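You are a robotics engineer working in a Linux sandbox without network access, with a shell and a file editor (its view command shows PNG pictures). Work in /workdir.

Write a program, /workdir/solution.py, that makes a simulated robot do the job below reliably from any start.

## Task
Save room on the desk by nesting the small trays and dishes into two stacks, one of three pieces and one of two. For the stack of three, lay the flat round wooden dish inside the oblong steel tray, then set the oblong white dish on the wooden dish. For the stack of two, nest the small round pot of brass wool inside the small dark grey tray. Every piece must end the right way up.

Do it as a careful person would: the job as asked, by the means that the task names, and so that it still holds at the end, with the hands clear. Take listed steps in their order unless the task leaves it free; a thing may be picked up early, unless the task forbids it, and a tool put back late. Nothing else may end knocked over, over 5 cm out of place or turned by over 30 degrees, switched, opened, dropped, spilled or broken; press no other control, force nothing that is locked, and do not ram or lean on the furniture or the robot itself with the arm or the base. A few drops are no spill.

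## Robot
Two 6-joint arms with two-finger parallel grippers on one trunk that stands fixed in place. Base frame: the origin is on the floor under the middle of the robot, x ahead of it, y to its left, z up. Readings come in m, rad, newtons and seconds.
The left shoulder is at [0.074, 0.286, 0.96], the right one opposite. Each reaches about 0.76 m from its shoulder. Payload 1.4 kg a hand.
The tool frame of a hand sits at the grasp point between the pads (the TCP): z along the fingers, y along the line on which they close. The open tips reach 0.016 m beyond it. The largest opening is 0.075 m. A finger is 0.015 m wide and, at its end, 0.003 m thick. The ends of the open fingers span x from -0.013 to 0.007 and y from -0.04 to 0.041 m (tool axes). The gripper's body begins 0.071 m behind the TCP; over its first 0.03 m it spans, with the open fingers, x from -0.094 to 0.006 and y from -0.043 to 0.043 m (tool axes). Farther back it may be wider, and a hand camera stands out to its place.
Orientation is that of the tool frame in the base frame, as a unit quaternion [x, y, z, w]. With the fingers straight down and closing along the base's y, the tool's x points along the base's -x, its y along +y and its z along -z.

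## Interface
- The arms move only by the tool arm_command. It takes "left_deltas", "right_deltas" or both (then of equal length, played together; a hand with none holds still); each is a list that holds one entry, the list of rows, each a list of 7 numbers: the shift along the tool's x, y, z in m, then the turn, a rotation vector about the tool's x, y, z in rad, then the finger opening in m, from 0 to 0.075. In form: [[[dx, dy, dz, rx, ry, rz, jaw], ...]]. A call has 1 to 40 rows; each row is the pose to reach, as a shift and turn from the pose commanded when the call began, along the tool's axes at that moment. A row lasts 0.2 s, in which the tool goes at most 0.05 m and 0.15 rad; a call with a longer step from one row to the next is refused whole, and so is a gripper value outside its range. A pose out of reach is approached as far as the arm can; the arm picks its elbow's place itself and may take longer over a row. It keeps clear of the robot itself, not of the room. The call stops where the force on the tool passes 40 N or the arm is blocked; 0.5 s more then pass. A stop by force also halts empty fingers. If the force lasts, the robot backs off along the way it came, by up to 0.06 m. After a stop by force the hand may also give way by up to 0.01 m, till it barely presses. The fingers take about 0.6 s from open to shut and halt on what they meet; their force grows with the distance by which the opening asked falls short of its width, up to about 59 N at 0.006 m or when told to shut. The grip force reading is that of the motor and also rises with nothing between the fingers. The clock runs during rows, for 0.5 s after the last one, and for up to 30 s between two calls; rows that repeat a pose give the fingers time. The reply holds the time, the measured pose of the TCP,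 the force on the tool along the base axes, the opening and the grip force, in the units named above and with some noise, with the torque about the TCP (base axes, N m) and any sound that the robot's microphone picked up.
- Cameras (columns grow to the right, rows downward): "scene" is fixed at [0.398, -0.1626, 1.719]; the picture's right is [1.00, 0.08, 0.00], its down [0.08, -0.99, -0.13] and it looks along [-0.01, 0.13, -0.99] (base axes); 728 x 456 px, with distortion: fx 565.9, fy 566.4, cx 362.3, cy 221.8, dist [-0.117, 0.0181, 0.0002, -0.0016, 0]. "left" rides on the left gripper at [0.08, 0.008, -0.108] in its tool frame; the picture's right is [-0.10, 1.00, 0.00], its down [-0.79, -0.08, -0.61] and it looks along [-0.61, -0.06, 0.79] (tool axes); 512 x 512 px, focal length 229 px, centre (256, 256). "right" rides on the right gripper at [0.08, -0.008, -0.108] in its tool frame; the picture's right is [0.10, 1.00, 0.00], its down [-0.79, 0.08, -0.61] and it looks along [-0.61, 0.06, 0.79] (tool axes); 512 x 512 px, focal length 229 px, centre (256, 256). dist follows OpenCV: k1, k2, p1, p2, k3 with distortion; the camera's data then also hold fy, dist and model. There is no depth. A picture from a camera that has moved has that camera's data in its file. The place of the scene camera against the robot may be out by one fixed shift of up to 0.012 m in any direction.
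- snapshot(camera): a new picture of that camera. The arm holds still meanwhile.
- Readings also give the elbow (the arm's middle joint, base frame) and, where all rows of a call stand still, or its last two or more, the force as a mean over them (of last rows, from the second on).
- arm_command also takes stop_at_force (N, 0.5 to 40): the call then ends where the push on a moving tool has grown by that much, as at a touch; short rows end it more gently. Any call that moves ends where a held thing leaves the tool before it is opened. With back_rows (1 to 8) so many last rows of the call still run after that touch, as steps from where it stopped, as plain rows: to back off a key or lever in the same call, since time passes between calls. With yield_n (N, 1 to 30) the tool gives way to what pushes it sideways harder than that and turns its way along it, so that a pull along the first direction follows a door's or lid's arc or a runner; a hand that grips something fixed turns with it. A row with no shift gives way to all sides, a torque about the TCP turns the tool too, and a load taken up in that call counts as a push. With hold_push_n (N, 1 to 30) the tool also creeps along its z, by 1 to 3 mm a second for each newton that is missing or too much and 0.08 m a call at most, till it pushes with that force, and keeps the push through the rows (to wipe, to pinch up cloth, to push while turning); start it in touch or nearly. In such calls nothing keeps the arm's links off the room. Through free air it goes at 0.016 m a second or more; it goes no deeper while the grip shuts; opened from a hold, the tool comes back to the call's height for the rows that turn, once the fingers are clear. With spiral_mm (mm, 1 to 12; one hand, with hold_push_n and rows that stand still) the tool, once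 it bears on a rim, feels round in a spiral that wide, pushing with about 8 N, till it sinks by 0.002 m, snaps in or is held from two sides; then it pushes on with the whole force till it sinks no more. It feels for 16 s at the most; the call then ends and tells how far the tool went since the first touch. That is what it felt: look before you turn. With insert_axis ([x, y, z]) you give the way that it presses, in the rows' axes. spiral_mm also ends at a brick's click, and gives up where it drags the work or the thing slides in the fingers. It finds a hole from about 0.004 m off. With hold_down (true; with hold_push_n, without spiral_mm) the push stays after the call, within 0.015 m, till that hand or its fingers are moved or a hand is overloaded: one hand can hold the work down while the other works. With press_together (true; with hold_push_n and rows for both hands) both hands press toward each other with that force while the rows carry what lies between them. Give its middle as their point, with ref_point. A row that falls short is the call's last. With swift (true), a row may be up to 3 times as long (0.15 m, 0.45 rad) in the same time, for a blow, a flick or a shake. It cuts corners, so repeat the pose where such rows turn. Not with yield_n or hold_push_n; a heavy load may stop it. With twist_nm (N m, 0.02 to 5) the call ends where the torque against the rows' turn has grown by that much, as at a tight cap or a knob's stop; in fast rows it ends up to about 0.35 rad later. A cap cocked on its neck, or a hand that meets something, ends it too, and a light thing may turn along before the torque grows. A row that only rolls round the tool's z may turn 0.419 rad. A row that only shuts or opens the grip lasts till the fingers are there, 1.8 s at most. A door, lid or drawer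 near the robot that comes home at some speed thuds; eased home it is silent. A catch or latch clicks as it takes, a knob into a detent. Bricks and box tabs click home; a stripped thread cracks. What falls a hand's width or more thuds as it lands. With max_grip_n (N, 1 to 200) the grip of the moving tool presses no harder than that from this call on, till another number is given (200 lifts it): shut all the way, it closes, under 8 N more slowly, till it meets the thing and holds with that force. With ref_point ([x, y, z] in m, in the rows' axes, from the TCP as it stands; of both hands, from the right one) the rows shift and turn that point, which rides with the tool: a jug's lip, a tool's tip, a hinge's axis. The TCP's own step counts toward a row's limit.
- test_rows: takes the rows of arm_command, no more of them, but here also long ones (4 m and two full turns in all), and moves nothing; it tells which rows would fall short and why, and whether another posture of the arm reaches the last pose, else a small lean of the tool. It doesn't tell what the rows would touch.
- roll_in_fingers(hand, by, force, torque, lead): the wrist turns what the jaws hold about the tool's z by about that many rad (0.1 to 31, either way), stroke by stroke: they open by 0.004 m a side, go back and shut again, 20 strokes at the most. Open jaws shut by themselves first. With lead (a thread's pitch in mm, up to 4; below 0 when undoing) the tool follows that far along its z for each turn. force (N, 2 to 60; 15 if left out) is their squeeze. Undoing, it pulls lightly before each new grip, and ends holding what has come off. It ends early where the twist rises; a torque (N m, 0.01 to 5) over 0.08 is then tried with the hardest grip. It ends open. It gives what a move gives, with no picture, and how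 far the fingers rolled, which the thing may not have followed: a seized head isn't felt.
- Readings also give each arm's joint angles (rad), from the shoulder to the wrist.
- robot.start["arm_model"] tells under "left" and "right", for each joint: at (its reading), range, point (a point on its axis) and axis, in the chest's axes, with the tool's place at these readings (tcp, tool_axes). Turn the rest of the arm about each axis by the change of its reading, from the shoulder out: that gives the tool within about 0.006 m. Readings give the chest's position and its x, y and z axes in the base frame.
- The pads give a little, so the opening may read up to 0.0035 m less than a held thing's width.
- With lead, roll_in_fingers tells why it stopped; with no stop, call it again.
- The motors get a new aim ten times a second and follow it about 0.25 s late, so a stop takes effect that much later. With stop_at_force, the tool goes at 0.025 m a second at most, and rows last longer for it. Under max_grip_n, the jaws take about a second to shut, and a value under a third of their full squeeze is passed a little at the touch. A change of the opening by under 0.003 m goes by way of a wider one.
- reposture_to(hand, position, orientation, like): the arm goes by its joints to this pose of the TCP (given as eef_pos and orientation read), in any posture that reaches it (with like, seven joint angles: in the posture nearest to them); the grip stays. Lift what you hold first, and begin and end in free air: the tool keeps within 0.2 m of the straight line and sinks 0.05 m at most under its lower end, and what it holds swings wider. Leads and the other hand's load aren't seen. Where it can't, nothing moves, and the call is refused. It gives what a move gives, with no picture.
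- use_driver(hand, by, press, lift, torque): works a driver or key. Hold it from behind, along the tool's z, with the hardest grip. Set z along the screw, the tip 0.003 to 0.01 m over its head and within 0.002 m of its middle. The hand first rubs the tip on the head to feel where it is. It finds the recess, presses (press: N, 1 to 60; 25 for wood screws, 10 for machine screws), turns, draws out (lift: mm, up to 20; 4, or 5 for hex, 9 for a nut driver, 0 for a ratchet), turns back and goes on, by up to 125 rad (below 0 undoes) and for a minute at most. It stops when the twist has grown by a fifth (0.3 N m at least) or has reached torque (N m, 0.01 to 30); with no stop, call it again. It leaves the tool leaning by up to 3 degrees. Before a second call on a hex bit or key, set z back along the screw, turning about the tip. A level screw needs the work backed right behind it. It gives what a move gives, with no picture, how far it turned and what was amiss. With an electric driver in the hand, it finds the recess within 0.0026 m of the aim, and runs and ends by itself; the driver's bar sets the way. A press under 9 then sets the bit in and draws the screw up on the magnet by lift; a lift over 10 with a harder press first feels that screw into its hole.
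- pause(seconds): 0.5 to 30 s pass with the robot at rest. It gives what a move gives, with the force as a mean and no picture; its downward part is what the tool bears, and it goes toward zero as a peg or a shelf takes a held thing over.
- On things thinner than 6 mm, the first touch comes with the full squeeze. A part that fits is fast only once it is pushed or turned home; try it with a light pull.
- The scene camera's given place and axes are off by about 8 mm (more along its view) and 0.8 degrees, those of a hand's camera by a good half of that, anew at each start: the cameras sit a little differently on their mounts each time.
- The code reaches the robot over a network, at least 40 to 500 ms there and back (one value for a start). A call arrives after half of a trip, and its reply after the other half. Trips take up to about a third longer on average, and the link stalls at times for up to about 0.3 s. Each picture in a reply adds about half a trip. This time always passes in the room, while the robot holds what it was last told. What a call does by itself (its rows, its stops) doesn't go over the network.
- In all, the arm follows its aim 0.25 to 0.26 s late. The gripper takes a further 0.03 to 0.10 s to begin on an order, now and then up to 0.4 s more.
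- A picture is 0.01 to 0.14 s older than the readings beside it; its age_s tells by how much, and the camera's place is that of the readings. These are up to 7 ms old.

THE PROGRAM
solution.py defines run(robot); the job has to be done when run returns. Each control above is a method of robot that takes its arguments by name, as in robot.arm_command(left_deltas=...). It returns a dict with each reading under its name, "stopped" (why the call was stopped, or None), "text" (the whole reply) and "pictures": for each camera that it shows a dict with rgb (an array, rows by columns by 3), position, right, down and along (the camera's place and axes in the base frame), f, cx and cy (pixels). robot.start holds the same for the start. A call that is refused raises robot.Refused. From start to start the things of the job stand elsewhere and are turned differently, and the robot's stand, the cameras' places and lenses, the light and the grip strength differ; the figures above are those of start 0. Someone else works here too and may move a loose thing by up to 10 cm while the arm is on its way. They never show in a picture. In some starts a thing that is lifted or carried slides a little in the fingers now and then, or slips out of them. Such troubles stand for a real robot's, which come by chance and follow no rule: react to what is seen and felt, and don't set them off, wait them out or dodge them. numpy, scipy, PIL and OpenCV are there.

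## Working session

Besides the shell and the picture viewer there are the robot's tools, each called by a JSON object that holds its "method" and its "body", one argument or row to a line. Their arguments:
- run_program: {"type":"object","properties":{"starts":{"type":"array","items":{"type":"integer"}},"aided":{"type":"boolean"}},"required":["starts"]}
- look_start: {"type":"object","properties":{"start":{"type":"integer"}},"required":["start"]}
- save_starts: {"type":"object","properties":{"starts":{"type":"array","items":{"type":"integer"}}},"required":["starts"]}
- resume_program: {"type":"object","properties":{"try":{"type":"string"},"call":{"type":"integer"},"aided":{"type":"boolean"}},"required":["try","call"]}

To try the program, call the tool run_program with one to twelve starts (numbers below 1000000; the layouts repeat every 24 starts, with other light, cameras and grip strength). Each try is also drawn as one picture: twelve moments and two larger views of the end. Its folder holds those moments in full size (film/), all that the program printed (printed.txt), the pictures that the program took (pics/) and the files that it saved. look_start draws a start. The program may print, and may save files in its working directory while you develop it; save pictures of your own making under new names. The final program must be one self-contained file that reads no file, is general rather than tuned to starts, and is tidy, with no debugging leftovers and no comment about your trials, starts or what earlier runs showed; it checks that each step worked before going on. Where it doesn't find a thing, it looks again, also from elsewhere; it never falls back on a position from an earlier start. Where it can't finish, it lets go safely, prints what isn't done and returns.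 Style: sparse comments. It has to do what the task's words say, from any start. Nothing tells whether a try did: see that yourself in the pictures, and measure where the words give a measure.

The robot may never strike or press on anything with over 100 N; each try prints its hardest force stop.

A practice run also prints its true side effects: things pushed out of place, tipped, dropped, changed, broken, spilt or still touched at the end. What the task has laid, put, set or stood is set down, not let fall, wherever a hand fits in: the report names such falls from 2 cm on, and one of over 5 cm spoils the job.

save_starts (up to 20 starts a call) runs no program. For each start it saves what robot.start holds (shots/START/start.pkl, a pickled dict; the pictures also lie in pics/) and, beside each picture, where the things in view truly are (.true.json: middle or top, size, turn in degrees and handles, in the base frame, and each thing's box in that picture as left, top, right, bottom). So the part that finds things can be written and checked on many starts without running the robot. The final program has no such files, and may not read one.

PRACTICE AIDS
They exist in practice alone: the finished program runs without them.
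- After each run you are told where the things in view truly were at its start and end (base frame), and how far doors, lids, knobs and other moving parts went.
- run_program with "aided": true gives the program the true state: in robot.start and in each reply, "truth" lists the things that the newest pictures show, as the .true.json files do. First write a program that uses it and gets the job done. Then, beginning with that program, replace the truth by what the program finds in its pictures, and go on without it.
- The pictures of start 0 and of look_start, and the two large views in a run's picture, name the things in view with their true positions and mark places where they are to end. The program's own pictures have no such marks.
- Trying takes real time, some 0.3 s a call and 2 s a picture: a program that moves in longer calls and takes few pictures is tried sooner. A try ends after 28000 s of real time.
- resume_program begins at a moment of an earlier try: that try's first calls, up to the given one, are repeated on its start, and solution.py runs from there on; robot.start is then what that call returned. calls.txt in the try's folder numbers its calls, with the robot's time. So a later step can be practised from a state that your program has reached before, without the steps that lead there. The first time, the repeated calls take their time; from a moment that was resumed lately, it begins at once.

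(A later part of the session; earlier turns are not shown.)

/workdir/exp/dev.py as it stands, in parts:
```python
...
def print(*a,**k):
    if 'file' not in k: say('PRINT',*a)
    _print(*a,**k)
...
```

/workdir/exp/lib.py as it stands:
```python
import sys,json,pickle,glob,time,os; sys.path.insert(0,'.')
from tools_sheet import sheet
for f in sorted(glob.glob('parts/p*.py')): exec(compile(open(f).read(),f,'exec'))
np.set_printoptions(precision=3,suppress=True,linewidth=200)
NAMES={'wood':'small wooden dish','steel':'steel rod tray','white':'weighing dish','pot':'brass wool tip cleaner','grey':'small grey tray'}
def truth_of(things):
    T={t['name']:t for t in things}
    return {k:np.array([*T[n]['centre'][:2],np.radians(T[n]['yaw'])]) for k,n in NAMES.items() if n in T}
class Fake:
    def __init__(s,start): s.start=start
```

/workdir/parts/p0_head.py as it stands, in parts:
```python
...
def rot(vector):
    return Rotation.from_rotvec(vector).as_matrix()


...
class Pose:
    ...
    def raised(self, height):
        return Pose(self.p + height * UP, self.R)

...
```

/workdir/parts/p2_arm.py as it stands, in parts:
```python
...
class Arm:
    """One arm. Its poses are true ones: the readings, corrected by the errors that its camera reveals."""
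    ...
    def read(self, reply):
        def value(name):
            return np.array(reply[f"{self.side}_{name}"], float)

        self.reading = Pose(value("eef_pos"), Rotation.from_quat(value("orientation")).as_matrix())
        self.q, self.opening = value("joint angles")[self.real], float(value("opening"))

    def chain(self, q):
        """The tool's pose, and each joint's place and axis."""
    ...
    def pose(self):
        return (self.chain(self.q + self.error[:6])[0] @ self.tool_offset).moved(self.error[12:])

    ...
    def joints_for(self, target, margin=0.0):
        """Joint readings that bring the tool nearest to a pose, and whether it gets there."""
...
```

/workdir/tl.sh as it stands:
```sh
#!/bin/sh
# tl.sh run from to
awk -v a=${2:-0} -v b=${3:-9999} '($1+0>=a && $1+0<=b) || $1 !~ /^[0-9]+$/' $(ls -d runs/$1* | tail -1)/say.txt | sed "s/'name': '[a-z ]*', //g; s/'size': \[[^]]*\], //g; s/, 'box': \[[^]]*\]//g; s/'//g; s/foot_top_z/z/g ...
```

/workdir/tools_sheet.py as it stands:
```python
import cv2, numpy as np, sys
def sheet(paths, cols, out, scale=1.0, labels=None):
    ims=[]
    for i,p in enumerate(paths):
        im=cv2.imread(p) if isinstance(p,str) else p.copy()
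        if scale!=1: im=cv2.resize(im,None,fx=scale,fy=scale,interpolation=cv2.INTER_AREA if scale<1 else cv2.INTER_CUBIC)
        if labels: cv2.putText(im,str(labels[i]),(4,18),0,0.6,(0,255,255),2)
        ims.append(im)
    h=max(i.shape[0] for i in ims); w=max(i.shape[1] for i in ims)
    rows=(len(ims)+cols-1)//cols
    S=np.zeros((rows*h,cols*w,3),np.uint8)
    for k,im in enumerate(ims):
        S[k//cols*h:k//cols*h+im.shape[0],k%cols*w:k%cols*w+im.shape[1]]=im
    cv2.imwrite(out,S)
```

{"method": "run_program", "body": {
  "starts": [3,0,6,13],
  "aided": true
}}

```text
start 3: the program ran to its end; ended at 137 s after 108 calls; force stops 0; side effects: none; picture: runs/014_start3/film.png
truly, at the start (base frame, m): small wooden dish middle [0.527, -0.228, 0.753], turned -22.0 degrees; steel rod tray middle [0.417, 0.092, 0.76], turned -45.0 degrees; weighing dish middle [0.312, 0.063, 0.757], turned 137.0 degrees; brass wool tip cleaner middle [0.4, -0.144, 0.76], turned -75.0 degrees; small grey tray middle [0.595, -0.132, 0.757], turned -47.0 degrees; small copper square middle [0.414, 0.315, 0.764], turned -37.0 degrees; heatproof tile middle [0.414, 0.315, 0.756], turned -45.0 degrees; solder wire reel middle [0.279, 0.357, 0.764], turned -45.0 degrees; mobile phone middle [0.598, 0.124, 0.754], turned -52.0 degrees; rechargeable battery middle [0.141, 0.353, 0.757], turned -45.0 degrees; photos disc middle [0.668, 0.018, 0.756], turned -25.0 degrees; photos disc holder middle [0.668, 0.018, 0.754], turned -38.0 degrees
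truly, at the end (base frame, m): steel rod tray middle [0.416, 0.091, 0.76], turned -44.0 degrees; weighing dish middle [0.42, 0.087, 0.771], turned 135.0 degrees; brass wool tip cleaner middle [0.6, -0.132, 0.764], turned -83.0 degrees; small grey tray middle [0.596, -0.131, 0.757], turned -47.0 degrees; solder wire reel middle [0.279, 0.357, 0.764], turned -45.0 degrees; soldering iron lead middle [0.258, 0.478, 0.757]; soldering iron middle [0.433, 0.522, 0.788], turned -45.0 degrees; small copper square middle [0.414, 0.315, 0.764], turned -37.0 degrees; soldering iron rest middle [0.414, 0.506, 0.772], turned -45.0 degrees; rechargeable battery middle [0.141, 0.353, 0.757], turned -45.0 degrees; heatproof tile middle [0.414, 0.315, 0.756], turned -45.0 degrees; battery charger middle [0.576, 0.463, 0.763], turned -45.0 degrees; battery charger cord middle [0.618, 0.558, 0.768]
truly, parts that move: soldering station switch turns from -11 (shut) to 11 (open) degrees: -11 at the start, -11 to -11 on the way, -11 at the end; soldering heat dial turns from 0 (shut) to 240 (open) degrees: 0 at the start, 0 to 0 on the way, 0 at the end
Both stacks are done.

start 0: the program ran to its end; ended at 147 s after 106 calls; force stops 0; side effects: cell tray was pushed out of place; picture: runs/014_start0/film.png
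truly, at the start (base frame, m): small wooden dish middle [0.66, -0.237, 0.753], turned 16.0 degrees; steel rod tray middle [0.462, 0.105, 0.76], turned -138.0 degrees; weighing dish middle [0.334, -0.001, 0.757], turned -131.0 degrees; brass wool tip cleaner middle [0.468, -0.173, 0.76], turned -21.0 degrees; small grey tray middle [0.593, -0.11, 0.757], turned -142.0 degrees; rechargeable battery middle [0.141, 0.283, 0.757], turned -45.0 degrees; solder wire reel middle [0.315, 0.322, 0.764], turned -45.0 degrees; rechargeable battery middle [0.177, 0.318, 0.757], turned -45.0 degrees; small copper square middle [0.449, 0.279, 0.764], turned -37.0 degrees; heatproof tile middle [0.449, 0.279, 0.756], turned -45.0 degrees; mobile phone middle [0.633, 0.088, 0.754], turned -52.0 degrees; soldering iron lead middle [0.294, 0.443, 0.757]
truly, at the end (base frame, m): steel rod tray middle [0.459, 0.11, 0.76], turned -137.0 degrees; weighing dish middle [0.464, 0.111, 0.771], turned 43.0 degrees; brass wool tip cleaner middle [0.549, 0.059, 0.764], turned -3.0 degrees; small grey tray middle [0.544, 0.057, 0.757], turned 125.0 degrees; soldering iron lead middle [0.294, 0.443, 0.757]; solder wire reel middle [0.315, 0.322, 0.764], turned -45.0 degrees; soldering heat dial middle [0.359, 0.563, 0.79], turned to 0.0 degrees (shut 0.0, open 240.0); soldering iron middle [0.468, 0.487, 0.788], turned -45.0 degrees; soldering station switch middle [0.4, 0.535, 0.786], turned to -11.0 degrees (shut -11.0, open 11.0); soldering iron rest middle [0.449, 0.47, 0.772], turned -45.0 degrees; rechargeable battery middle [0.177, 0.318, 0.757], turned -45.0 degrees; soldering station middle [0.421, 0.605, 0.797], turned -45.0 degrees; small copper square middle [0.449, 0.279, 0.764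], turned -37.0 degrees; heatproof tile middle [0.449, 0.279, 0.756], turned -45.0 degrees; rechargeable battery middle [0.141, 0.283, 0.757], turned -45.0 degrees; soldering station plug middle [0.511, 0.709, 0.842], turned -45.0 degrees
truly, parts that move: top pedestal drawer slides from 0 (shut) to 370 (open) mm: 0 at the start, 0 to 0 on the way, 0 at the end; soldering heat dial turns from 0 (shut) to 240 (open) degrees: 0 at the start, 0 to 0 on the way, 0 at the end; soldering station switch turns from -11 (shut) to 11 (open) degrees: -11 at the start, -11 to -11 on the way, -11 at the end
Both stacks are done.

start 6: the program ran to its end; ended at 271 s after 173 calls; force stops 0; side effects: none; picture: runs/014_start6/film.png
truly, at the start (base frame, m): small wooden dish middle [0.604, -0.16, 0.753], turned -88.0 degrees; steel rod tray middle [0.559, 0.092, 0.76], turned -45.0 degrees; weighing dish middle [0.407, 0.197, 0.757], turned -145.0 degrees; brass wool tip cleaner middle [0.501, -0.013, 0.76], turned 134.0 degrees; small grey tray middle [0.686, -0.049, 0.757], turned -45.0 degrees; rechargeable battery middle [0.212, 0.283, 0.757], turned -45.0 degrees; rechargeable battery middle [0.248, 0.318, 0.757], turned -45.0 degrees; solder wire reel middle [0.421, 0.357, 0.764], turned -45.0 degrees; rechargeable battery middle [0.283, 0.353, 0.757], turned -45.0 degrees; small copper square middle [0.555, 0.315, 0.764], turned -37.0 degrees; heatproof tile middle [0.555, 0.315, 0.756], turned -45.0 degrees; soldering iron lead middle [0.4, 0.478, 0.757]; soldering iron middle [0.574, 0.522, 0.788], turned -45.0 degrees; soldering iron rest middle [0.555, 0.506, 0.772], turned -45.0 degrees; mobile phone middle [0.739, 0.124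, 0.754], turned -52.0 degrees
truly, at the end (base frame, m): steel rod tray middle [0.559, 0.092, 0.76], turned -45.0 degrees; weighing dish middle [0.563, 0.088, 0.772], turned 135.0 degrees; brass wool tip cleaner middle [0.501, -0.013, 0.76], turned 134.0 degrees; small grey tray middle [0.686, -0.049, 0.757], turned -45.0 degrees; rechargeable battery middle [0.283, 0.353, 0.757], turned -45.0 degrees; soldering iron lead middle [0.4, 0.478, 0.757]; rechargeable battery middle [0.248, 0.318, 0.757], turned -45.0 degrees; solder wire reel middle [0.421, 0.357, 0.764], turned -45.0 degrees; rechargeable battery middle [0.212, 0.283, 0.757], turned -45.0 degrees; soldering heat dial middle [0.466, 0.598, 0.79], turned to 0.0 degrees (shut 0.0, open 240.0); soldering station switch middle [0.506, 0.57, 0.786], turned to -11.0 degrees (shut -11.0, open 11.0); soldering iron middle [0.574, 0.522, 0.788], turned -45.0 degrees; soldering iron rest middle [0.555, 0.506, 0.772], turned -45.0 degrees; small copper square middle [0.555, 0.315, 0.764], turned -37.0 degrees; heatproof tile middle [0.555, 0.315, 0.756], turned -45.0 degrees; soldering station middle [0.527, 0.64, 0.797], turned -45.0 degrees
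truly, parts that move: soldering heat dial turns from 0 (shut) to 240 (open) degrees: 0 at the start, 0 to 0 on the way, 0 at the end; soldering station switch turns from -11 (shut) to 11 (open) degrees: -11 at the start, -11 to -11 on the way, -11 at the end
Setback: the brass wool pot is not in sight.
Setback: the brass wool pot is not in sight.
Setback: the brass wool pot is not in sight.
Setback: the brass wool pot is not in sight.
Setback: the brass wool pot is not in sight.
Setback: the brass wool pot is not in sight.
Setback: the brass wool pot is not in sight.
Not done: the brass wool pot is not nested in the grey tray.

start 13: the program ran to its end; ended at 315 s after 226 calls; force stops 0; side effects: none; picture: runs/014_start13/film.png
truly, at the start (base frame, m): small wooden dish middle [0.552, -0.177, 0.753], turned -56.0 degrees; steel rod tray middle [0.438, 0.106, 0.76], turned -144.0 degrees; weighing dish middle [0.264, 0.153, 0.757], turned -13.0 degrees; brass wool tip cleaner middle [0.496, -0.06, 0.76], turned -19.0 degrees; small grey tray middle [0.615, -0.049, 0.757], turned -45.0 degrees; solder wire reel middle [0.35, 0.357, 0.764], turned -45.0 degrees; rechargeable battery middle [0.177, 0.318, 0.757], turned -45.0 degrees; small copper square middle [0.484, 0.315, 0.764], turned -37.0 degrees; rechargeable battery middle [0.212, 0.353, 0.757], turned -45.0 degrees; heatproof tile middle [0.484, 0.315, 0.756], turned -45.0 degrees; mobile phone middle [0.668, 0.124, 0.754], turned -52.0 degrees; soldering iron lead middle [0.329, 0.478, 0.757]
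truly, at the end (base frame, m): steel rod tray middle [0.439, 0.106, 0.76], turned -145.0 degrees; weighing dish middle [0.44, 0.11, 0.771], turned 35.0 degrees; brass wool tip cleaner middle [0.49, -0.057, 0.76], turned -23.0 degrees; small grey tray middle [0.615, -0.05, 0.757], turned -45.0 degrees; soldering iron lead middle [0.329, 0.478, 0.757]; solder wire reel middle [0.35, 0.357, 0.764], turned -45.0 degrees; rechargeable battery middle [0.212, 0.353, 0.757], turned -45.0 degrees; rechargeable battery middle [0.177, 0.318, 0.757], turned -45.0 degrees; soldering iron middle [0.503, 0.522, 0.788], turned -45.0 degrees; soldering station switch middle [0.436, 0.57, 0.786], turned to -11.0 degrees (shut -11.0, open 11.0); soldering iron rest middle [0.484, 0.506, 0.772], turned -45.0 degrees; small copper square middle [0.484, 0.315, 0.764], turned -37.0 degrees; heatproof tile middle [0.484, 0.315, 0.756], turned -45.0 degrees; soldering station middle [0.456, 0.64, 0.797], turned -45.0 degrees; battery charger middle [0.647, 0.463, 0.763], turned -45.0 degrees; copper pyramid frame middle [0.09, 0.741, 0.809], turned -45.0 degrees
truly, parts that move: soldering heat dial turns from 0 (shut) to 240 (open) degrees: 0 at the start, 0 to 0 on the way, 0 at the end; soldering station switch turns from -11 (shut) to 11 (open) degrees: -11 at the start, -11 to -11 on the way, -11 at the end
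Setback: the grey tray is out of reach with this grip.
Setback: the brass wool pot does not sit in the fingers as it should.
Setback: the grey tray is not in sight.
Setback: the brass wool pot does not sit in the fingers as it should.
Setback: the brass wool pot is not in sight.
Setback: the brass wool pot slipped out.
Setback: the brass wool pot does not sit in the fingers as it should.
Not done: the brass wool pot is not nested in the grey tray.
```

```bash
cd /workdir; W=230 ./tl.sh 014_start0 | grep -v "  move" | tail -42
```

```text
 34 look r wood q0.78 z3.5 l4.1 e(-6.4,0.2,-0.0) T0|steel q0.94 z0.0 l0.0 e(-5.9,-1.0,0.0)0.7 T0
 36 look r wood q0.78 z3.6 l4.1 e(-6.2,0.5,0.1) T0|steel q0.91 z0.0 l0.0 e(-6.3,-1.3,0.0)0.8 T0
 36 SEATED wood (3.9,1.3,3.6) (-4.0,-0.8)  true (-2.8,-0.1,3.5) tilt 0
 38 look s wood q0.68 z4.1 l4.5 e(-6.3,0.5,0.6) T0|pot q0.87 z0.0 l0.0 e(-4.4,0.4,0.0) T0|white q0.99 z0.0 l0.0 e(-5.1,-0.7,0.0)0.9 T0|steel q0.93 z-0.0 l0.0 e(-6.1,-0.8,-0.0)0.8 T0|grey q0.95 z0.0 l0.0 e(-5.5,0.2,0.0)0.9 T0
 39 look s wood q0.67 z4.5 l4.7 e(-6.5,0.5,0.9) T0|pot|white|steel|grey
 39 PLAN white left tilt 0 family 2 cost 0.26
 41 look l pot|white q0.91 z0.0 l0.0 e(-3.6,-1.5,0.0)0.7 T0
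 43 look l pot|white q0.99 z0.0 l0.0 e(-3.6,-1.5,0.0)0.8 T0
 45 look l white q0.93 z0.0 l0.0 e(-3.6,-1.5,0.0)0.8 T0
 48 look l white q0.81 z0.0 l0.0 e(-3.5,-1.5,0.0)0.8 T0
 49   jaw l 0.0 -> 2.1 58.5 F [-1.4, 0.4, 1.4] z 20.4
 51 look l white q0.81 z25.4 l1.4 e(-3.2,-1.1,0.4)0.7 T1 grip(-0.9,-33.2,20.1)
 53 look l wood q0.83 z4.5 l4.4 e(-5.7,-0.2,1.0) T0|white q0.78 z33.8 l4.8 e(-4.8,-0.6,-1.2)0.5 T4 grip(-1.0,-33.2,20.0)|steel q0.82 z-0.0 l0.0 e(-5.2,-1.3,-0.0)0.8 T0
 53 SEATED wood (2.9,1.2,4.5) (-4.4,-0.7)  true (-2.8,-0.1,3.5) tilt 0
 55 look l white q0.84 z35.3 l5.5 e(-6.1,-1.2,0.2)1.0 T5 grip(-0.9,-33.2,20.0)|steel q0.78 z-0.0 l0.0 e(-4.8,-1.2,-0.0)0.8 T0|grey
 58 look l white q0.92 z30.8 l5.8 e(-6.8,-1.2,0.7)0.6 T6 grip(-1.1,-33.2,20.1)|steel q0.74 z-0.0 l0.0 e(-4.9,-1.2,-0.0)0.8 T0|grey
 60 look l white q0.89 z21.8 l6.0 e(-5.0,-0.2,-0.2)0.6 T6 grip(-1.2,-33.3,20.2)|steel q0.77 z-0.0 l0.0 e(-4.8,-1.3,-0.0)0.7 T0|grey
 62 look l white q0.76 z14.9 l5.6 e(-5.2,-0.4,0.9)0.5 T6 grip(-1.3,-33.3,20.1)|steel q0.68 z-0.0 l0.0 e(-4.8,-1.3,-0.0)0.7 T0|grey
 62 SEATED white (6.0,0.4,14.9) (-5.6,0.0) yaw -0.2 true (-5.0,0.4,14.0) tilt 6
 63   jaw l 10.1 -> 9.9 0.1 F [-3.3, 2.7, 1.3] z 34.9
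 67 look l white q0.81 z14.1 l5.9 e(-4.1,-0.9,0.0)0.6 T6|steel q0.82 z-0.0 l0.0 e(-3.6,-1.1,-0.0)-0.2 T0|grey
 69 look l white q0.92 z14.3 l5.6 e(-4.0,-0.9,0.3)0.6 T6|steel MISSING|grey
 69 SEATED white (4.8,-2.2,14.3) (-5.6,0.7) yaw 0.9 true (-4.3,2.7,14.0) tilt 6
 71 look s pot q0.88 z0.0 l0.0 e(-3.5,-0.4,0.0) T0|white q0.99 z14.4 l5.6 e(-4.2,-0.9,0.4)0.7 T6|steel MISSING|grey q0.98 z0.0 l0.0 e(-4.1,-0.9,0.0)0.9 T0
 71 PLAN pot right tilt 34 family 0 cost 1.60
 73 look r pot q0.98 z0.0 l0.0 e(-3.3,0.0,0.0) T0|white q0.91 z13.6 l5.6 e(-3.5,-0.6,-0.4)0.7 T6|grey
 75 look r pot q0.92 z0.0 l0.0 e(-3.3,0.1,0.0) T0|white q0.96 z13.4 l5.6 e(-3.4,-0.6,-0.6)0.7 T6|grey
 77 look r pot q0.97 z0.0 l0.0 e(-3.3,0.1,0.0) T0
 81 look r pot q0.80 z0.0 l0.0 e(-3.3,0.1,0.0) T0
 82   jaw r 0.0 -> 54.6 59.3 F [-1.4, -0.6, 1.0] z 26.4
 84 look r pot q0.91 z24.6 l1.0 e(-3.8,-0.9,1.6) T1 grip(11.4,0.7,23.3)
 86 look r pot q0.72 z32.1 l0.8 e(-4.6,0.4,1.1) T2 grip(11.5,1.0,23.3)|white q0.77 z13.4 l5.6 e(-3.4,-0.6,-0.6)0.8 T6|grey q0.89 z0.0 l0.0 e(-3.8,-0.5,0.0)0.8 T0
 88 look r pot q0.77 z22.7 l0.4 e(-4.6,-0.2,0.7) T2 grip(11.4,1.0,23.3)|white q0.95 z13.2 l5.7 e(-3.4,-0.5,-0.8)0.8 T6|grey q0.85 z0.0 l0.0 e(-3.8,-0.5,0.0)0.8 T0
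 93 look r pot q0.84 z16.3 l0.5 e(-4.6,-0.1,1.3) T1 grip(11.6,1.0,23.2)|white q0.89 z13.2 l5.6 e(-3.4,-0.5,-0.8)0.8 T6|grey q0.95 z0.0 l0.0 e(-3.9,-0.5,0.0)0.7 T0
 97 look r pot q0.76 z5.3 l1.1 e(-4.7,0.5,1.3) T1 grip(11.6,1.1,23.1)|grey q0.96 z0.0 l0.0 e(-3.9,-0.5,0.0)0.7 T0
 97 SEATED pot (-0.0,-5.3,5.3) (0.9,0.6)  true (-1.2,-5.2,4.0) tilt 1
 98   jaw r 62.6 -> 62.6 0.1 F [-3.0, -2.2, 0.7] z 30.9
102 look r pot q0.83 z4.1 l0.3 e(-4.0,0.0,0.1) T0|white q0.85 z13.2 l5.6 e(-3.5,-0.4,-0.8)0.8 T6|grey q0.88 z0.0 l0.0 e(-4.1,-0.3,0.0)0.7 T0
104 look r pot q0.90 z4.4 l0.3 e(-4.1,0.1,0.4) T0|white q0.93 z13.2 l5.6 e(-3.5,-0.3,-0.8)0.8 T6|grey q0.97 z0.0 l0.0 e(-3.9,-0.3,0.0)0.8 T0
104 SEATED pot (-0.9,-5.3,4.4) (-0.1,-0.2)  true (-1.2,-5.2,4.0) tilt 0
106 look s pot q0.88 z4.2 l0.2 e(-3.9,0.1,0.2) T0|white q0.98 z13.3 l5.6 e(-3.6,-0.4,-0.7)0.8 T6|steel MISSING|grey q0.94 z0.0 l0.0 e(-4.0,-0.4,0.0)0.8 T0
106 PRINT Both stacks are done.
```

View /workdir/runs/014_start0/film.png

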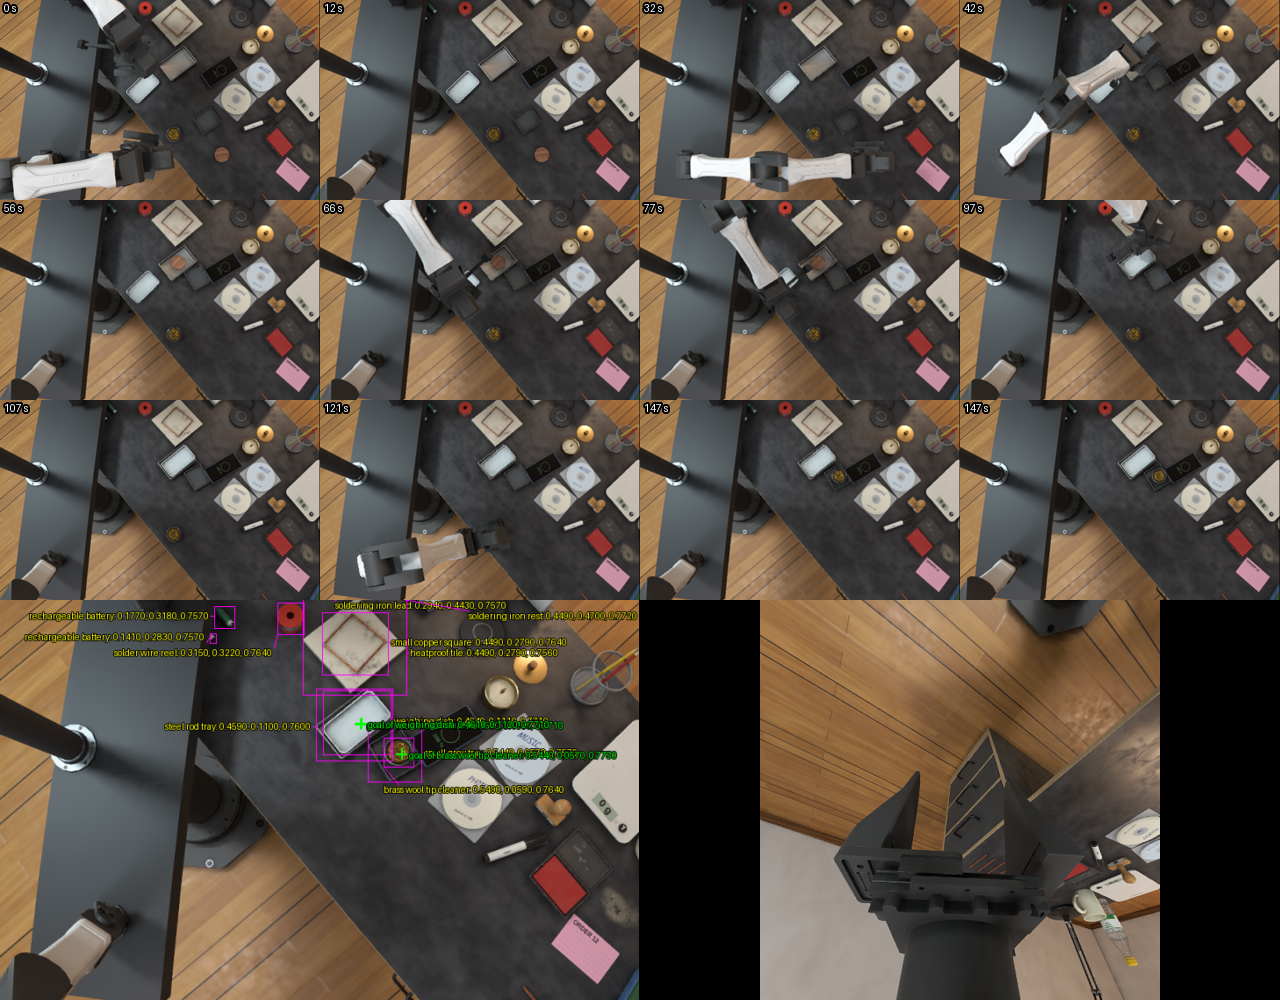

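```bash
cd /workdir; W=200 ./tl.sh 014_start0 0 33; ls runs/014_start0/film; python - <<'E'
import cv2,glob
fs=sorted(glob.glob('runs/014_start3/film/*')); print(fs)
a=cv2.imread('runs/014_start3/film.png')[600:1000,0:640]; b=cv2.imread('runs/014_start6/film.png')[600:1000,0:640]
import numpy as np
cv2.imwrite('viz/a.jpg',cv2.resize(np.vstack([a[90:260,200:640],b[90:260,200:640]]),None,fx=4,fy=4,interpolation=cv2.INTER_CUBIC))
E
```

```text
  1   move l to (300.0,420.0,250.0) err (-3.7,-0.4,1.3) (0.1,-0.3,0.1) F [-3.0, -2.0, -2.3] open 75.1 
  2   move r to (300.0,-450.0,230.0) err (-0.8,0.3,-0.6) (0.1,0.3,-0.1) F [-2.8, 1.7, -2.3] open 75.0 
  3 look s pot q0.92 z0.0 l0.0 e(-13.2,-0.4,0.0) T0|white q0.99 z0.0 l0.0 e(-13.3,-0.8,0.0)0.5 T0|steel q0.94 z-0.0 l0.0 e(-13.1,-0.7,-0.0)0.4 T0|grey q1.00 z0.0 l0.0 e(-14.1,-1.2,0.0)-0.3 T0
  4 look s wood q0.58 z0.0 l0.0 e(-13.4,2.2,0.5) T0|pot|white|steel|grey
  4 PLAN wood right tilt 28 family 0 cost 1.55
  5   move r to (606.0,-239.4,156.2) err (-1.3,3.6,2.9) (0.6,0.1,-0.2) F [-4.8, -0.9, 0.2] open 75.0 
  6 look r wood q0.78 z0.0 l0.0 e(-4.9,2.3,0.5) T0|grey
  7   move r to (630.8,-237.4,90.3) err (-1.2,-1.0,0.6) (0.2,0.1,-0.1) F [-2.6, -0.3, 1.3] open 75.0 
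  8 look r wood q0.78 z-0.0 l0.0 e(-4.6,2.2,0.5) T0|grey
  9   move r to (641.6,-236.4,47.9) err (-0.7,-1.0,-0.5) (-0.1,-0.1,-0.1) F [-3.9, -0.9, -0.1] open 75.0 
 10 look r wood q0.87 z-0.0 l0.0 e(-4.6,2.1,0.5) T0
 11   move r to (645.2,-236.1,33.8) err (-1.3,-1.3,-9.0) (-0.1,0.4,0.1) F [6.2, 0.6, -2.8] open 75.0 
 12   move r to (645.2,-236.1,33.8) err (0.7,-1.4,4.4) (-0.1,-0.3,0.1) F [5.2, 0.2, -2.7] open 75.0 
 13   move r to (645.2,-236.1,33.8) err (3.5,0.6,4.7) (-0.0,-0.7,0.2) F [1.6, -0.6, 0.7] open 75.0 
 14   move r to (645.2,-236.1,33.8) err (-3.2,0.4,-5.3) (-0.0,0.6,-0.0) F [-10.9, -2.0, 1.9] open 75.0 
 15   move r to (649.8,-235.6,14.9) err (-1.3,-0.0,0.3) (0.1,0.1,-0.1) F [1.0, -0.3, 2.9] open 74.9 contact
 16 look r wood q0.82 z-0.0 l0.0 e(-4.6,2.0,0.5) T0
 17   jaw r 0.0 -> 55.7 58.5 F [-4.4, -0.7, 2.3] z 16.0
 18   move r to (649.5,-234.3,49.0) err (-13.7,-1.2,-31.9) (-0.3,3.4,0.0) F [-6.1, -0.8, 3.0] open 55.7 
 19 look r wood q0.75 z0.3 l4.4 e(-5.4,1.3,-1.3) T3 grip(2.1,-1.0,17.6)
 20   move r to (450.9,100.7,49.4) err (-8.6,5.1,9.9) (0.7,3.4,0.2) F [-5.5, -4.7, 0.0] open 55.5 
 21 look r wood q0.62 z41.9 l2.7 e(-5.3,-0.4,0.4) T6 grip(2.8,-1.7,17.2)|steel q0.86 z-0.0 l0.0 e(-4.9,1.1,-0.0)0.6 T0
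 22   move r to (452.6,102.9,47.6) err (-3.2,1.6,-5.0) (-0.3,0.7,0.0) F [-2.5, -1.7, 0.5] open 55.5 
 23 look r wood q0.68 z25.8 l0.6 e(-5.2,-1.1,0.3) T4 grip(2.6,-1.7,16.6)|steel q0.92 z-0.0 l0.0 e(-5.3,1.1,-0.0)0.7 T0
 24   move r to (452.5,103.2,40.1) err (0.8,0.9,2.5) (0.1,-0.0,0.2) F [-3.1, -2.1, -0.1] open 55.5 
 25 look r wood q0.82 z26.8 l1.0 e(-5.1,-0.1,0.3) T5 grip(2.2,-1.7,16.5)|steel q0.88 z-0.0 l0.0 e(-5.3,1.1,-0.0)0.7 T0
 26   move r to (452.4,103.1,18.9) err (0.8,2.6,3.1) (0.7,-0.5,0.1) F [-2.7, -1.9, 2.6] open 55.5 contact
 27   move r to (452.4,103.1,15.8) err (1.3,2.0,6.2) (0.7,-0.5,0.0) F [-2.9, -2.0, 4.0] open 55.5 contact
 28   move r to (452.4,103.1,14.9) err (1.4,2.0,7.1) (0.7,-0.5,0.0) F [-0.5, -1.7, 3.4] open 55.5 contact
 29 look r wood q0.59 z6.7 l1.0 e(-5.2,-1.3,1.2) T5 grip(1.9,-2.3,16.7)|steel q0.94 z-0.0 l0.0 e(-5.3,0.1,-0.0)0.7 T0
 29 SEATED wood (2.0,-1.0,6.7) (1.0,-0.1)  true (-2.8,-0.1,5.5) tilt 5
 30   jaw r 63.5 -> 63.7 0.0 F [-5.5, -5.5, 2.9] z 21.8
 31   move r to (453.8,104.4,56.8) err (-3.1,-2.6,-11.7) (-0.9,1.0,-0.0) F [3.3, 2.7, -2.2] open 63.7 
 32   move r to (444.2,93.6,92.8) err (-2.0,-3.1,-3.9) (-0.6,0.6,-0.1) F [-1.0, -1.0, -1.8] open 74.7 
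 33   move r to (442.2,90.5,88.9) err (0.3,0.0,-0.1) (0.1,-0.1,0.0) F [-2.8, -1.4, -1.3] open 74.7 
00_0s.png
01_12s.png
02_32s.png
03_42s.png
04_56s.png
05_66s.png
06_77s.png
07_97s.png
08_107s.png
09_121s.png
10_147s.png
11_147s.png
['runs/014_start3/film/00_0s.png', 'runs/014_start3/film/01_12s.png', 'runs/014_start3/film/02_32s.png', 'runs/014_start3/film/03_43s.png', 'runs/014_start3/film/04_53s.png', 'runs/014_start3/film/05_59s.png', 'runs/014_start3/film/06_73s.png', 'runs/014_start3/film/07_90s.png', 'runs/014_start3/film/08_99s.png', 'runs/014_start3/film/09_111s.png', 'runs/014_start3/film/10_132s.png', 'runs/014_start3/film/11_137s.png']
```

View /workdir/viz/a.jpg

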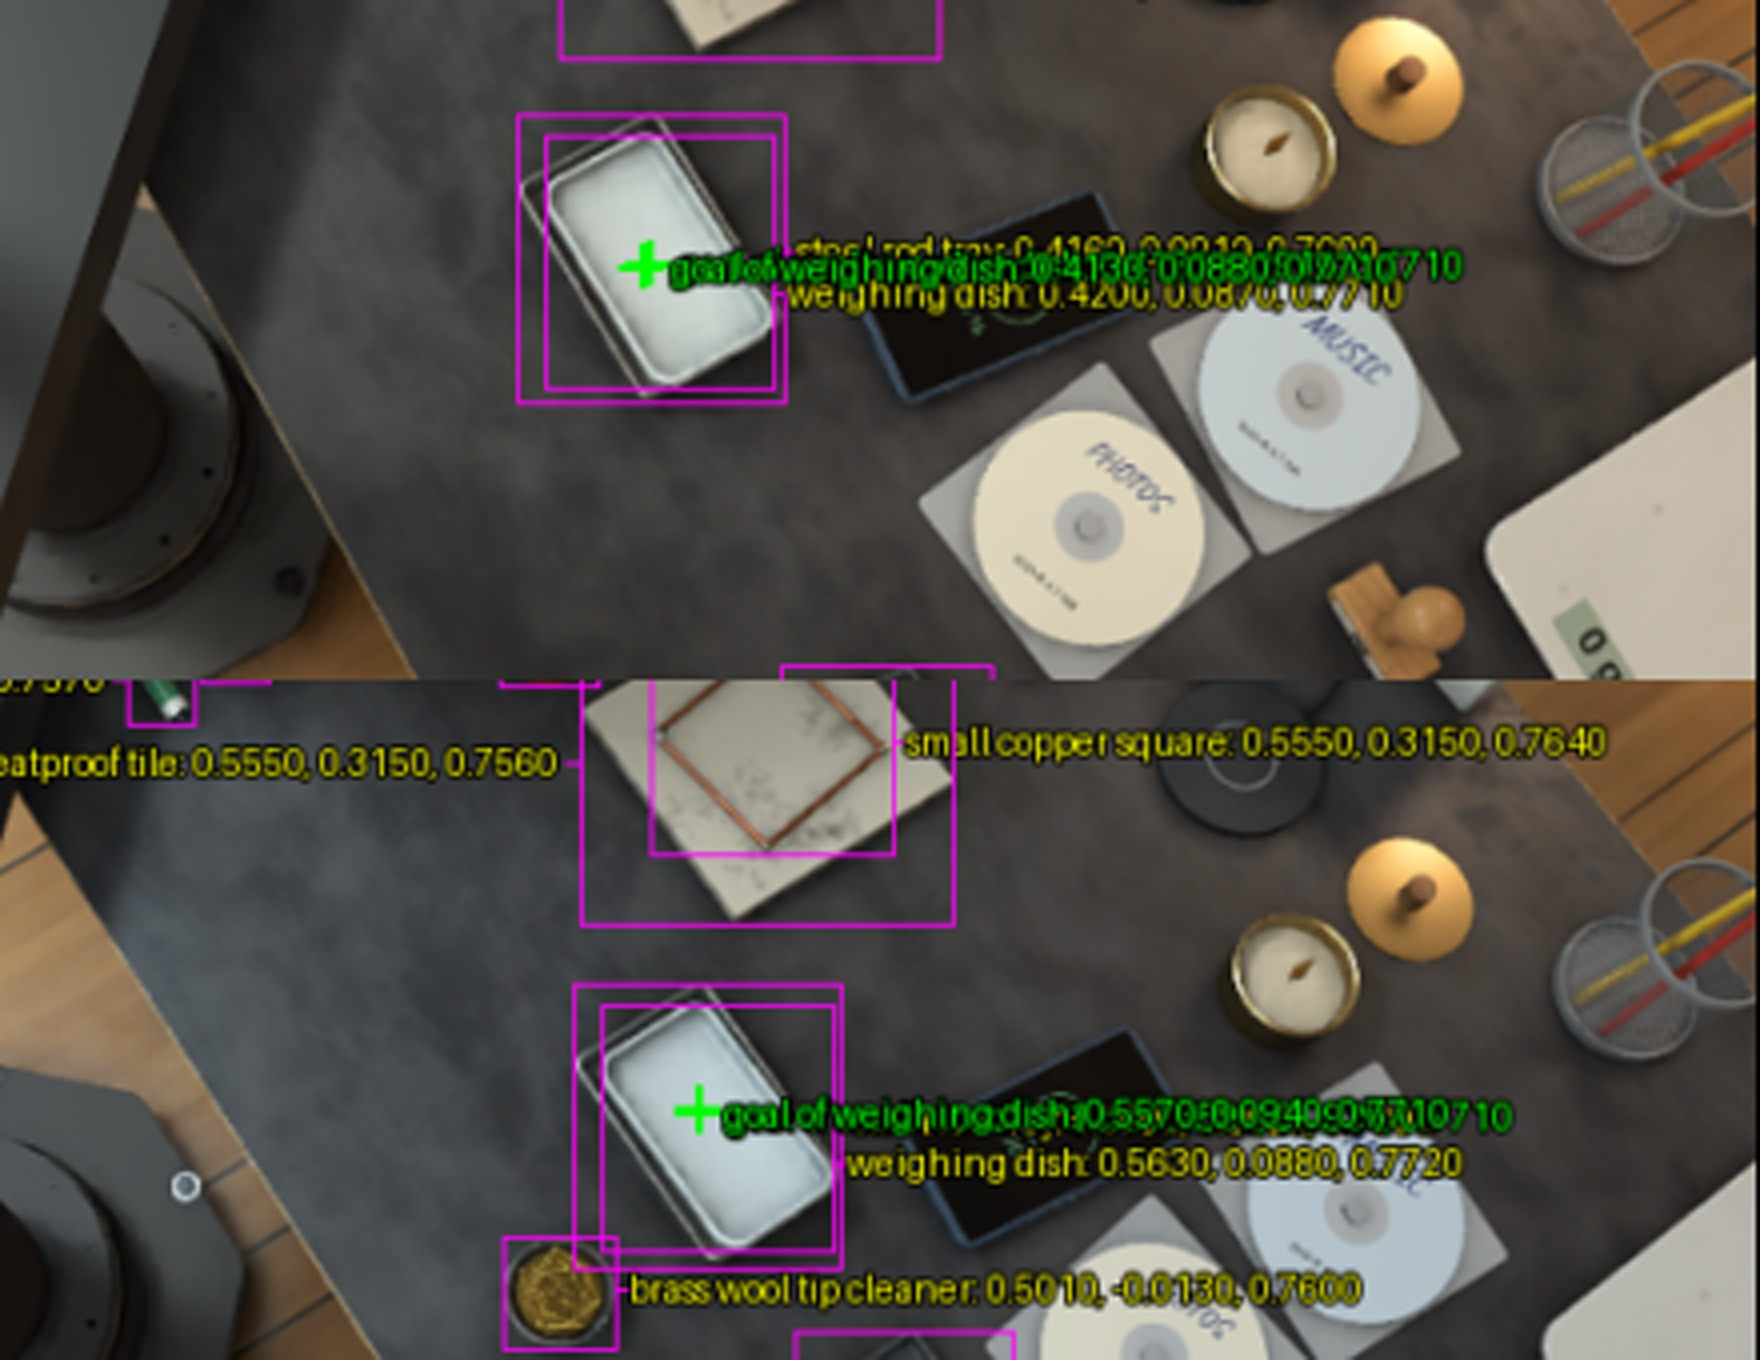

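```bash
cd /workdir; cat > exp/jt.py <<'E'
exec(open('exp/lib.py').read())
def joints(run):
    D=pickle.load(open(glob.glob('runs/'+run+'/rec.pkl')[0],'rb')); rb=Fake(D['start'])
    arms={s:Arm(rb,s) for s in('left','right')}; cmd={s:a.chain(a.q)[0] for s,a in arms.items()}; out=[]
    for n,(name,kw,r) in enumerate(D['calls'],1):
        if name!='arm_command': continue
        s='left' if 'left_deltas' in kw else 'right'; a=arms[s]; rows=np.array(kw[s+'_deltas'][0]); row=rows[-1]
        before=a.q; c0=cmd[s]; cmd[s]=cmd[s]@Pose(row[:3],rot(row[3:6])); a.read(r)
        aim=a.joints_for(cmd[s]@a.tool_offset)[0]
        out.append(dict(n=n,side=s,before=before,aim=aim,q=a.q,rows=len(rows),t=r['t'],z=a.reading.p[2],F=r[s+'_force'],jaw=a.opening,extra={k:v for k,v in r.items() if 'short' in k or 'fell' in k}))
    return out
if __name__=='__main__':
    for m in joints(sys.argv[1]):
        if int(sys.argv[2])<=m['n']<=int(sys.argv[3]): print(m['n'],m['side'][0],m['rows'],'moved',((m['q']-m['before'])*1e3).round().astype(int),'aim-q',((m['aim']-m['q'])*1e3).round().astype(int),m['q'].round(2),m['extra'] or '')
E
python exp/jt.py 014_start0 1 36; python - <<'E'
import pickle
D=pickle.load(open('/workdir/runs/014_start0/rec.pkl','rb'))
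for n in (17,18): print(D['calls'][n-1][1]); print(D['calls'][n-1][2]['text'][:900].split('truth')[0])
E
```

```text
1 l 10 moved [-1239  -208    82   127    -7  -936] aim-q [  1   8 -11   6  -5   1] [-0.44  0.13  1.6   1.4   1.57 -0.14] 
2 r 6 moved [-744   56 -162  112   12 -442] aim-q [-3  6 -4  1  2 -6] [-0.52  0.21  1.6   1.34  1.57 -0.22] 
5 r 14 moved [ 639  665 -707 -454  -10  232] aim-q [ -2  17 -12  -5   2  -6] [0.12 0.87 0.89 0.89 1.56 0.01] 
7 r 4 moved [  -3  274 -258   14   23  -45] aim-q [  1  20 -15   1   6  -9] [ 0.11  1.15  0.63  0.9   1.59 -0.04] 
9 r 3 moved [  3 136 -98 -31  12   0] aim-q [  1  28 -38   8   2  -4] [ 0.12  1.28  0.54  0.87  1.6  -0.04] 
11 r 3 moved [  0  71 -56  -9  -2  -2] aim-q [  3  21 -50  28   1   1] [ 0.12  1.35  0.48  0.86  1.6  -0.04] 
12 r 4 moved [  0 -19  -9  18  -2   0] aim-q [  4   5 -47  22   5   2] [ 0.12  1.34  0.47  0.88  1.6  -0.04] 
13 r 3 moved [  4  28 -57  21   0   0] aim-q [ 0  7 11 -6  0  6] [ 0.12  1.36  0.41  0.9   1.6  -0.04] 
14 r 2 moved [  0 -21  75 -32   0   7] aim-q [  0   5 -15   2   0   6] [ 0.12  1.34  0.49  0.87  1.6  -0.03] 
15 r 5 moved [  -2   80 -109   18    0    0] aim-q [  0  29 -19  10   0   1] [ 0.12  1.42  0.38  0.89  1.6  -0.03] 
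17 r 2 moved [  2 -17  41 -30  -2   2] aim-q [ -2  46 -60  40   2  -1] [ 0.12  1.4   0.42  0.86  1.59 -0.03] 
18 r 3 moved [  0   2 -21  78   0   0] aim-q [  0  39 -41  80  -1   4] [ 0.12  1.41  0.4   0.94  1.59 -0.03] 
20 r 15 moved [ 668 -320  474 -183 -101   12] aim-q [  0  14 -11   5  -5   0] [ 0.79  1.09  0.87  0.75  1.49 -0.02] 
22 r 3 moved [ -3  42 -21 -19  35 -22] aim-q [-7 10 -2 -7  1 -9] [ 0.78  1.13  0.85  0.73  1.53 -0.04] 
24 r 2 moved [-11   0   0 -10  -5 -14] aim-q [ -4   0  11 -16  -5  -4] [ 0.77  1.13  0.85  0.72  1.52 -0.05] 
26 r 5 moved [  4  35  14 -48   2   5] aim-q [ -1  27 -18   7   3  -1] [ 0.78  1.16  0.87  0.68  1.52 -0.05] 
27 r 2 moved [-2  0  0  0  0 -2] aim-q [ -1  29 -12  15   1  -1] [ 0.78  1.16  0.87  0.68  1.52 -0.05] 
28 r 2 moved [0 0 0 0 0 0] aim-q [ -1  31 -12  13   1  -3] [ 0.78  1.16  0.87  0.68  1.52 -0.05] 
30 r 2 moved [ 2  5 -8  4  5  0] aim-q [-3 26 -4  9 -4 -3] [ 0.78  1.17  0.86  0.68  1.53 -0.05] 
31 r 5 moved [  0 -19 -60 103   0   0] aim-q [ -1 -23  -5   6  -3  -1] [ 0.78  1.15  0.8   0.78  1.53 -0.05] 
32 r 3 moved [  -4 -103   21   98    0   -3] aim-q [ -2 -15  -4   3  -5  -3] [ 0.77  1.05  0.82  0.88  1.53 -0.05] 
33 r 2 moved [ 0  0 -1  0  0  0] aim-q [-1 -2 -3 -4 -4 -2] [ 0.77  1.05  0.82  0.88  1.53 -0.05] 
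35 r 3 moved [ 94  14 -48  33  28  82] aim-q [ 2 12 -1 -2  6  8] [0.87 1.06 0.77 0.91 1.56 0.03] 
{'right_deltas': [[[0.0, 0.0, 0.0, 0.0, 0.0, 0.0, 0.0], [0.0, 0.0, 0.0, 0.0, 0.0, 0.0, 0.0]]]}
t: 32.2
left_eef_pos: [0.2965, 0.4201, 1.002]
left_orientation: [-0.15, 0.989, 0.0, 0.003]
left_force: [-1.7, -1.3, -1.1]
left_mean force: [-2.18, -1.35, -1.21]
left_wrist_torque: [0.04, 0.01, 0.03]
left_opening: 0.0751
left_finger_force: 0.1
left_joint angles: [-0.447, 0.136, 0.0, 1.592, 1.407, 1.569, -0.147]
left_elbow: [0.1109, 0.325, 1.2214]
right_eef_pos: [0.6561, -0.2344, 0.7656]
right_orientation: [-0.069, 0.971, -0.001, 0.228]
right_force: [-4.4, -0.7, 2.3]
right_mean force: [-2.29, -0.53, 2.27]
right_wrist_torque: [0.04, -0.03, 0.04]
right_opening: 0.0557
right_finger_force: 58.5
right_joint angles: [0.119, 1.405, 0.0, 0.421, 0.857, 1.593, -0.028]
right_elbow: [0.3379, -0.2672, 1.0041]
right joints allow a turn about the tool's z of: [2.094, -2.094]
chest position: [-0.0001, -0.0002, 0.9603]
chest axes: [[1.0, 0.0, 0.0001], [0.0, 1.0, 0.0], [-0.0001, 0.0, 1.0]]
{'right_deltas': [[[0.012550599823072777, 0.0011614436695802266, -0.004631190848217037, -0.002876784491695496, 0.05535212301811959, 0.0003118918569372664, 0.0], [0.025101199646145555, 0.0023228873391604532, -0.009262381696434074, -0.005753568983390992, 0.11070424603623918, 0.0006237837138745328, 0.0], [0.025101199646145555, 0.0023228873391604532, -0.009262381696434074, -0.005753568983390992, 0.11070424603623918, 0.0006237837138745328, 0.0]]]}
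t: 33.5
left_eef_pos: [0.2966, 0.4201, 1.002]
left_orientation: [-0.15, 0.989, 0.0, 0.003]
left_force: [-2.0, -1.4, -1.4]
left_wrist_torque: [0.06, -0.01, 0.05]
left_opening: 0.0751
left_finger_force: 0.1
left_joint angles: [-0.447, 0.136, 0.0, 1.592, 1.407, 1.569, -0.147]
left_elbow: [0.1109, 0.325, 1.2214]
right_eef_pos: [0.6424, -0.2356, 0.7666]
right_orientation: [-0.069, 0.978, -0.002, 0.199]
right_force: [-6.1, -0.8, 3.0]
right_wrist_torque: [0.04, -0.17, 0.03]
right_opening: 0.0557
right_finger_force: 59.0
right_joint angles: [0.119, 1.407, 0.0, 0.4, 0.935, 1.593, -0.028]
right_elbow: [0.3367, -0.2676, 1.0023]
right joints allow a turn about the tool's z of: [2.094, -2.094]
chest position: [-0.0001, -0.0002, 0.9603]
chest axes: [[1.0, 0.0, 0.0001], [0.0, 1.0, 0.0], [-0.0001, 0.0, 1.0]]
```

```bash
cd /workdir; cat > exp/t5.py <<'E'
exec(open('exp/lib.py').read())
D=pickle.load(open('runs/014_start0/rec.pkl','rb')); rb=Fake(D['start']); a=Arm(rb,'right')
L=[L for L in D['looks'] if L['n']==19][0]; a.error=L['arms']['right']['error']; a.read(D['calls'][16][2])
print(a.q,a.limits.T)
for h in (0,0.01,0.02,0.033,0.05):
    q,ok=a.joints_for(a.pose.raised(h)); print(h,q,ok,(a.chain(q)[0].p-a.chain(a.q)[0].p)*1e3)
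print(a.chain(a.q)[1])
for n in (9,11,12,13,14,15,18): print(n,[l for l in D['calls'][n-1][2]['text'].split('\n') if not l.startswith(('left_','right_','chest','t:','truth','right joints','left joints'))][:3])
E
python exp/t5.py | cut -c1-250
```

```text
[ 0.119  1.405  0.421  0.857  1.593 -0.028] [[-2.583 -1.536  0.035 -1.536  0.035 -2.059]
 [ 3.019  2.059  3.054  1.536  3.107  2.059]]
0 [ 0.119  1.404  0.422  0.856  1.593 -0.028] True [-0.014 -0.002 -0.001]
0.01 [ 0.119  1.405  0.382  0.896  1.593 -0.028] True [-0.044 -0.005  9.997]
0.02 [ 0.119  1.423  0.305  0.955  1.593 -0.028] True [-0.069 -0.008 19.994]
0.033 [ 0.119  1.457  0.3    1.043  1.593 -0.028] False [-25.952  -3.102  -2.228]
0.05 [ 0.119  1.375  0.3    1.021  1.593 -0.028] False [-6.767 -0.809 44.665]
[[ 0.06  -0.3    0.919]
 [ 0.08  -0.298  0.96 ]
 [ 0.338 -0.267  1.004]
 [ 0.589 -0.237  1.   ]
 [ 0.657 -0.229  0.951]
 [ 0.637 -0.232  0.902]]
9 []
11 []
12 []
13 []
14 []
15 []
18 []
```

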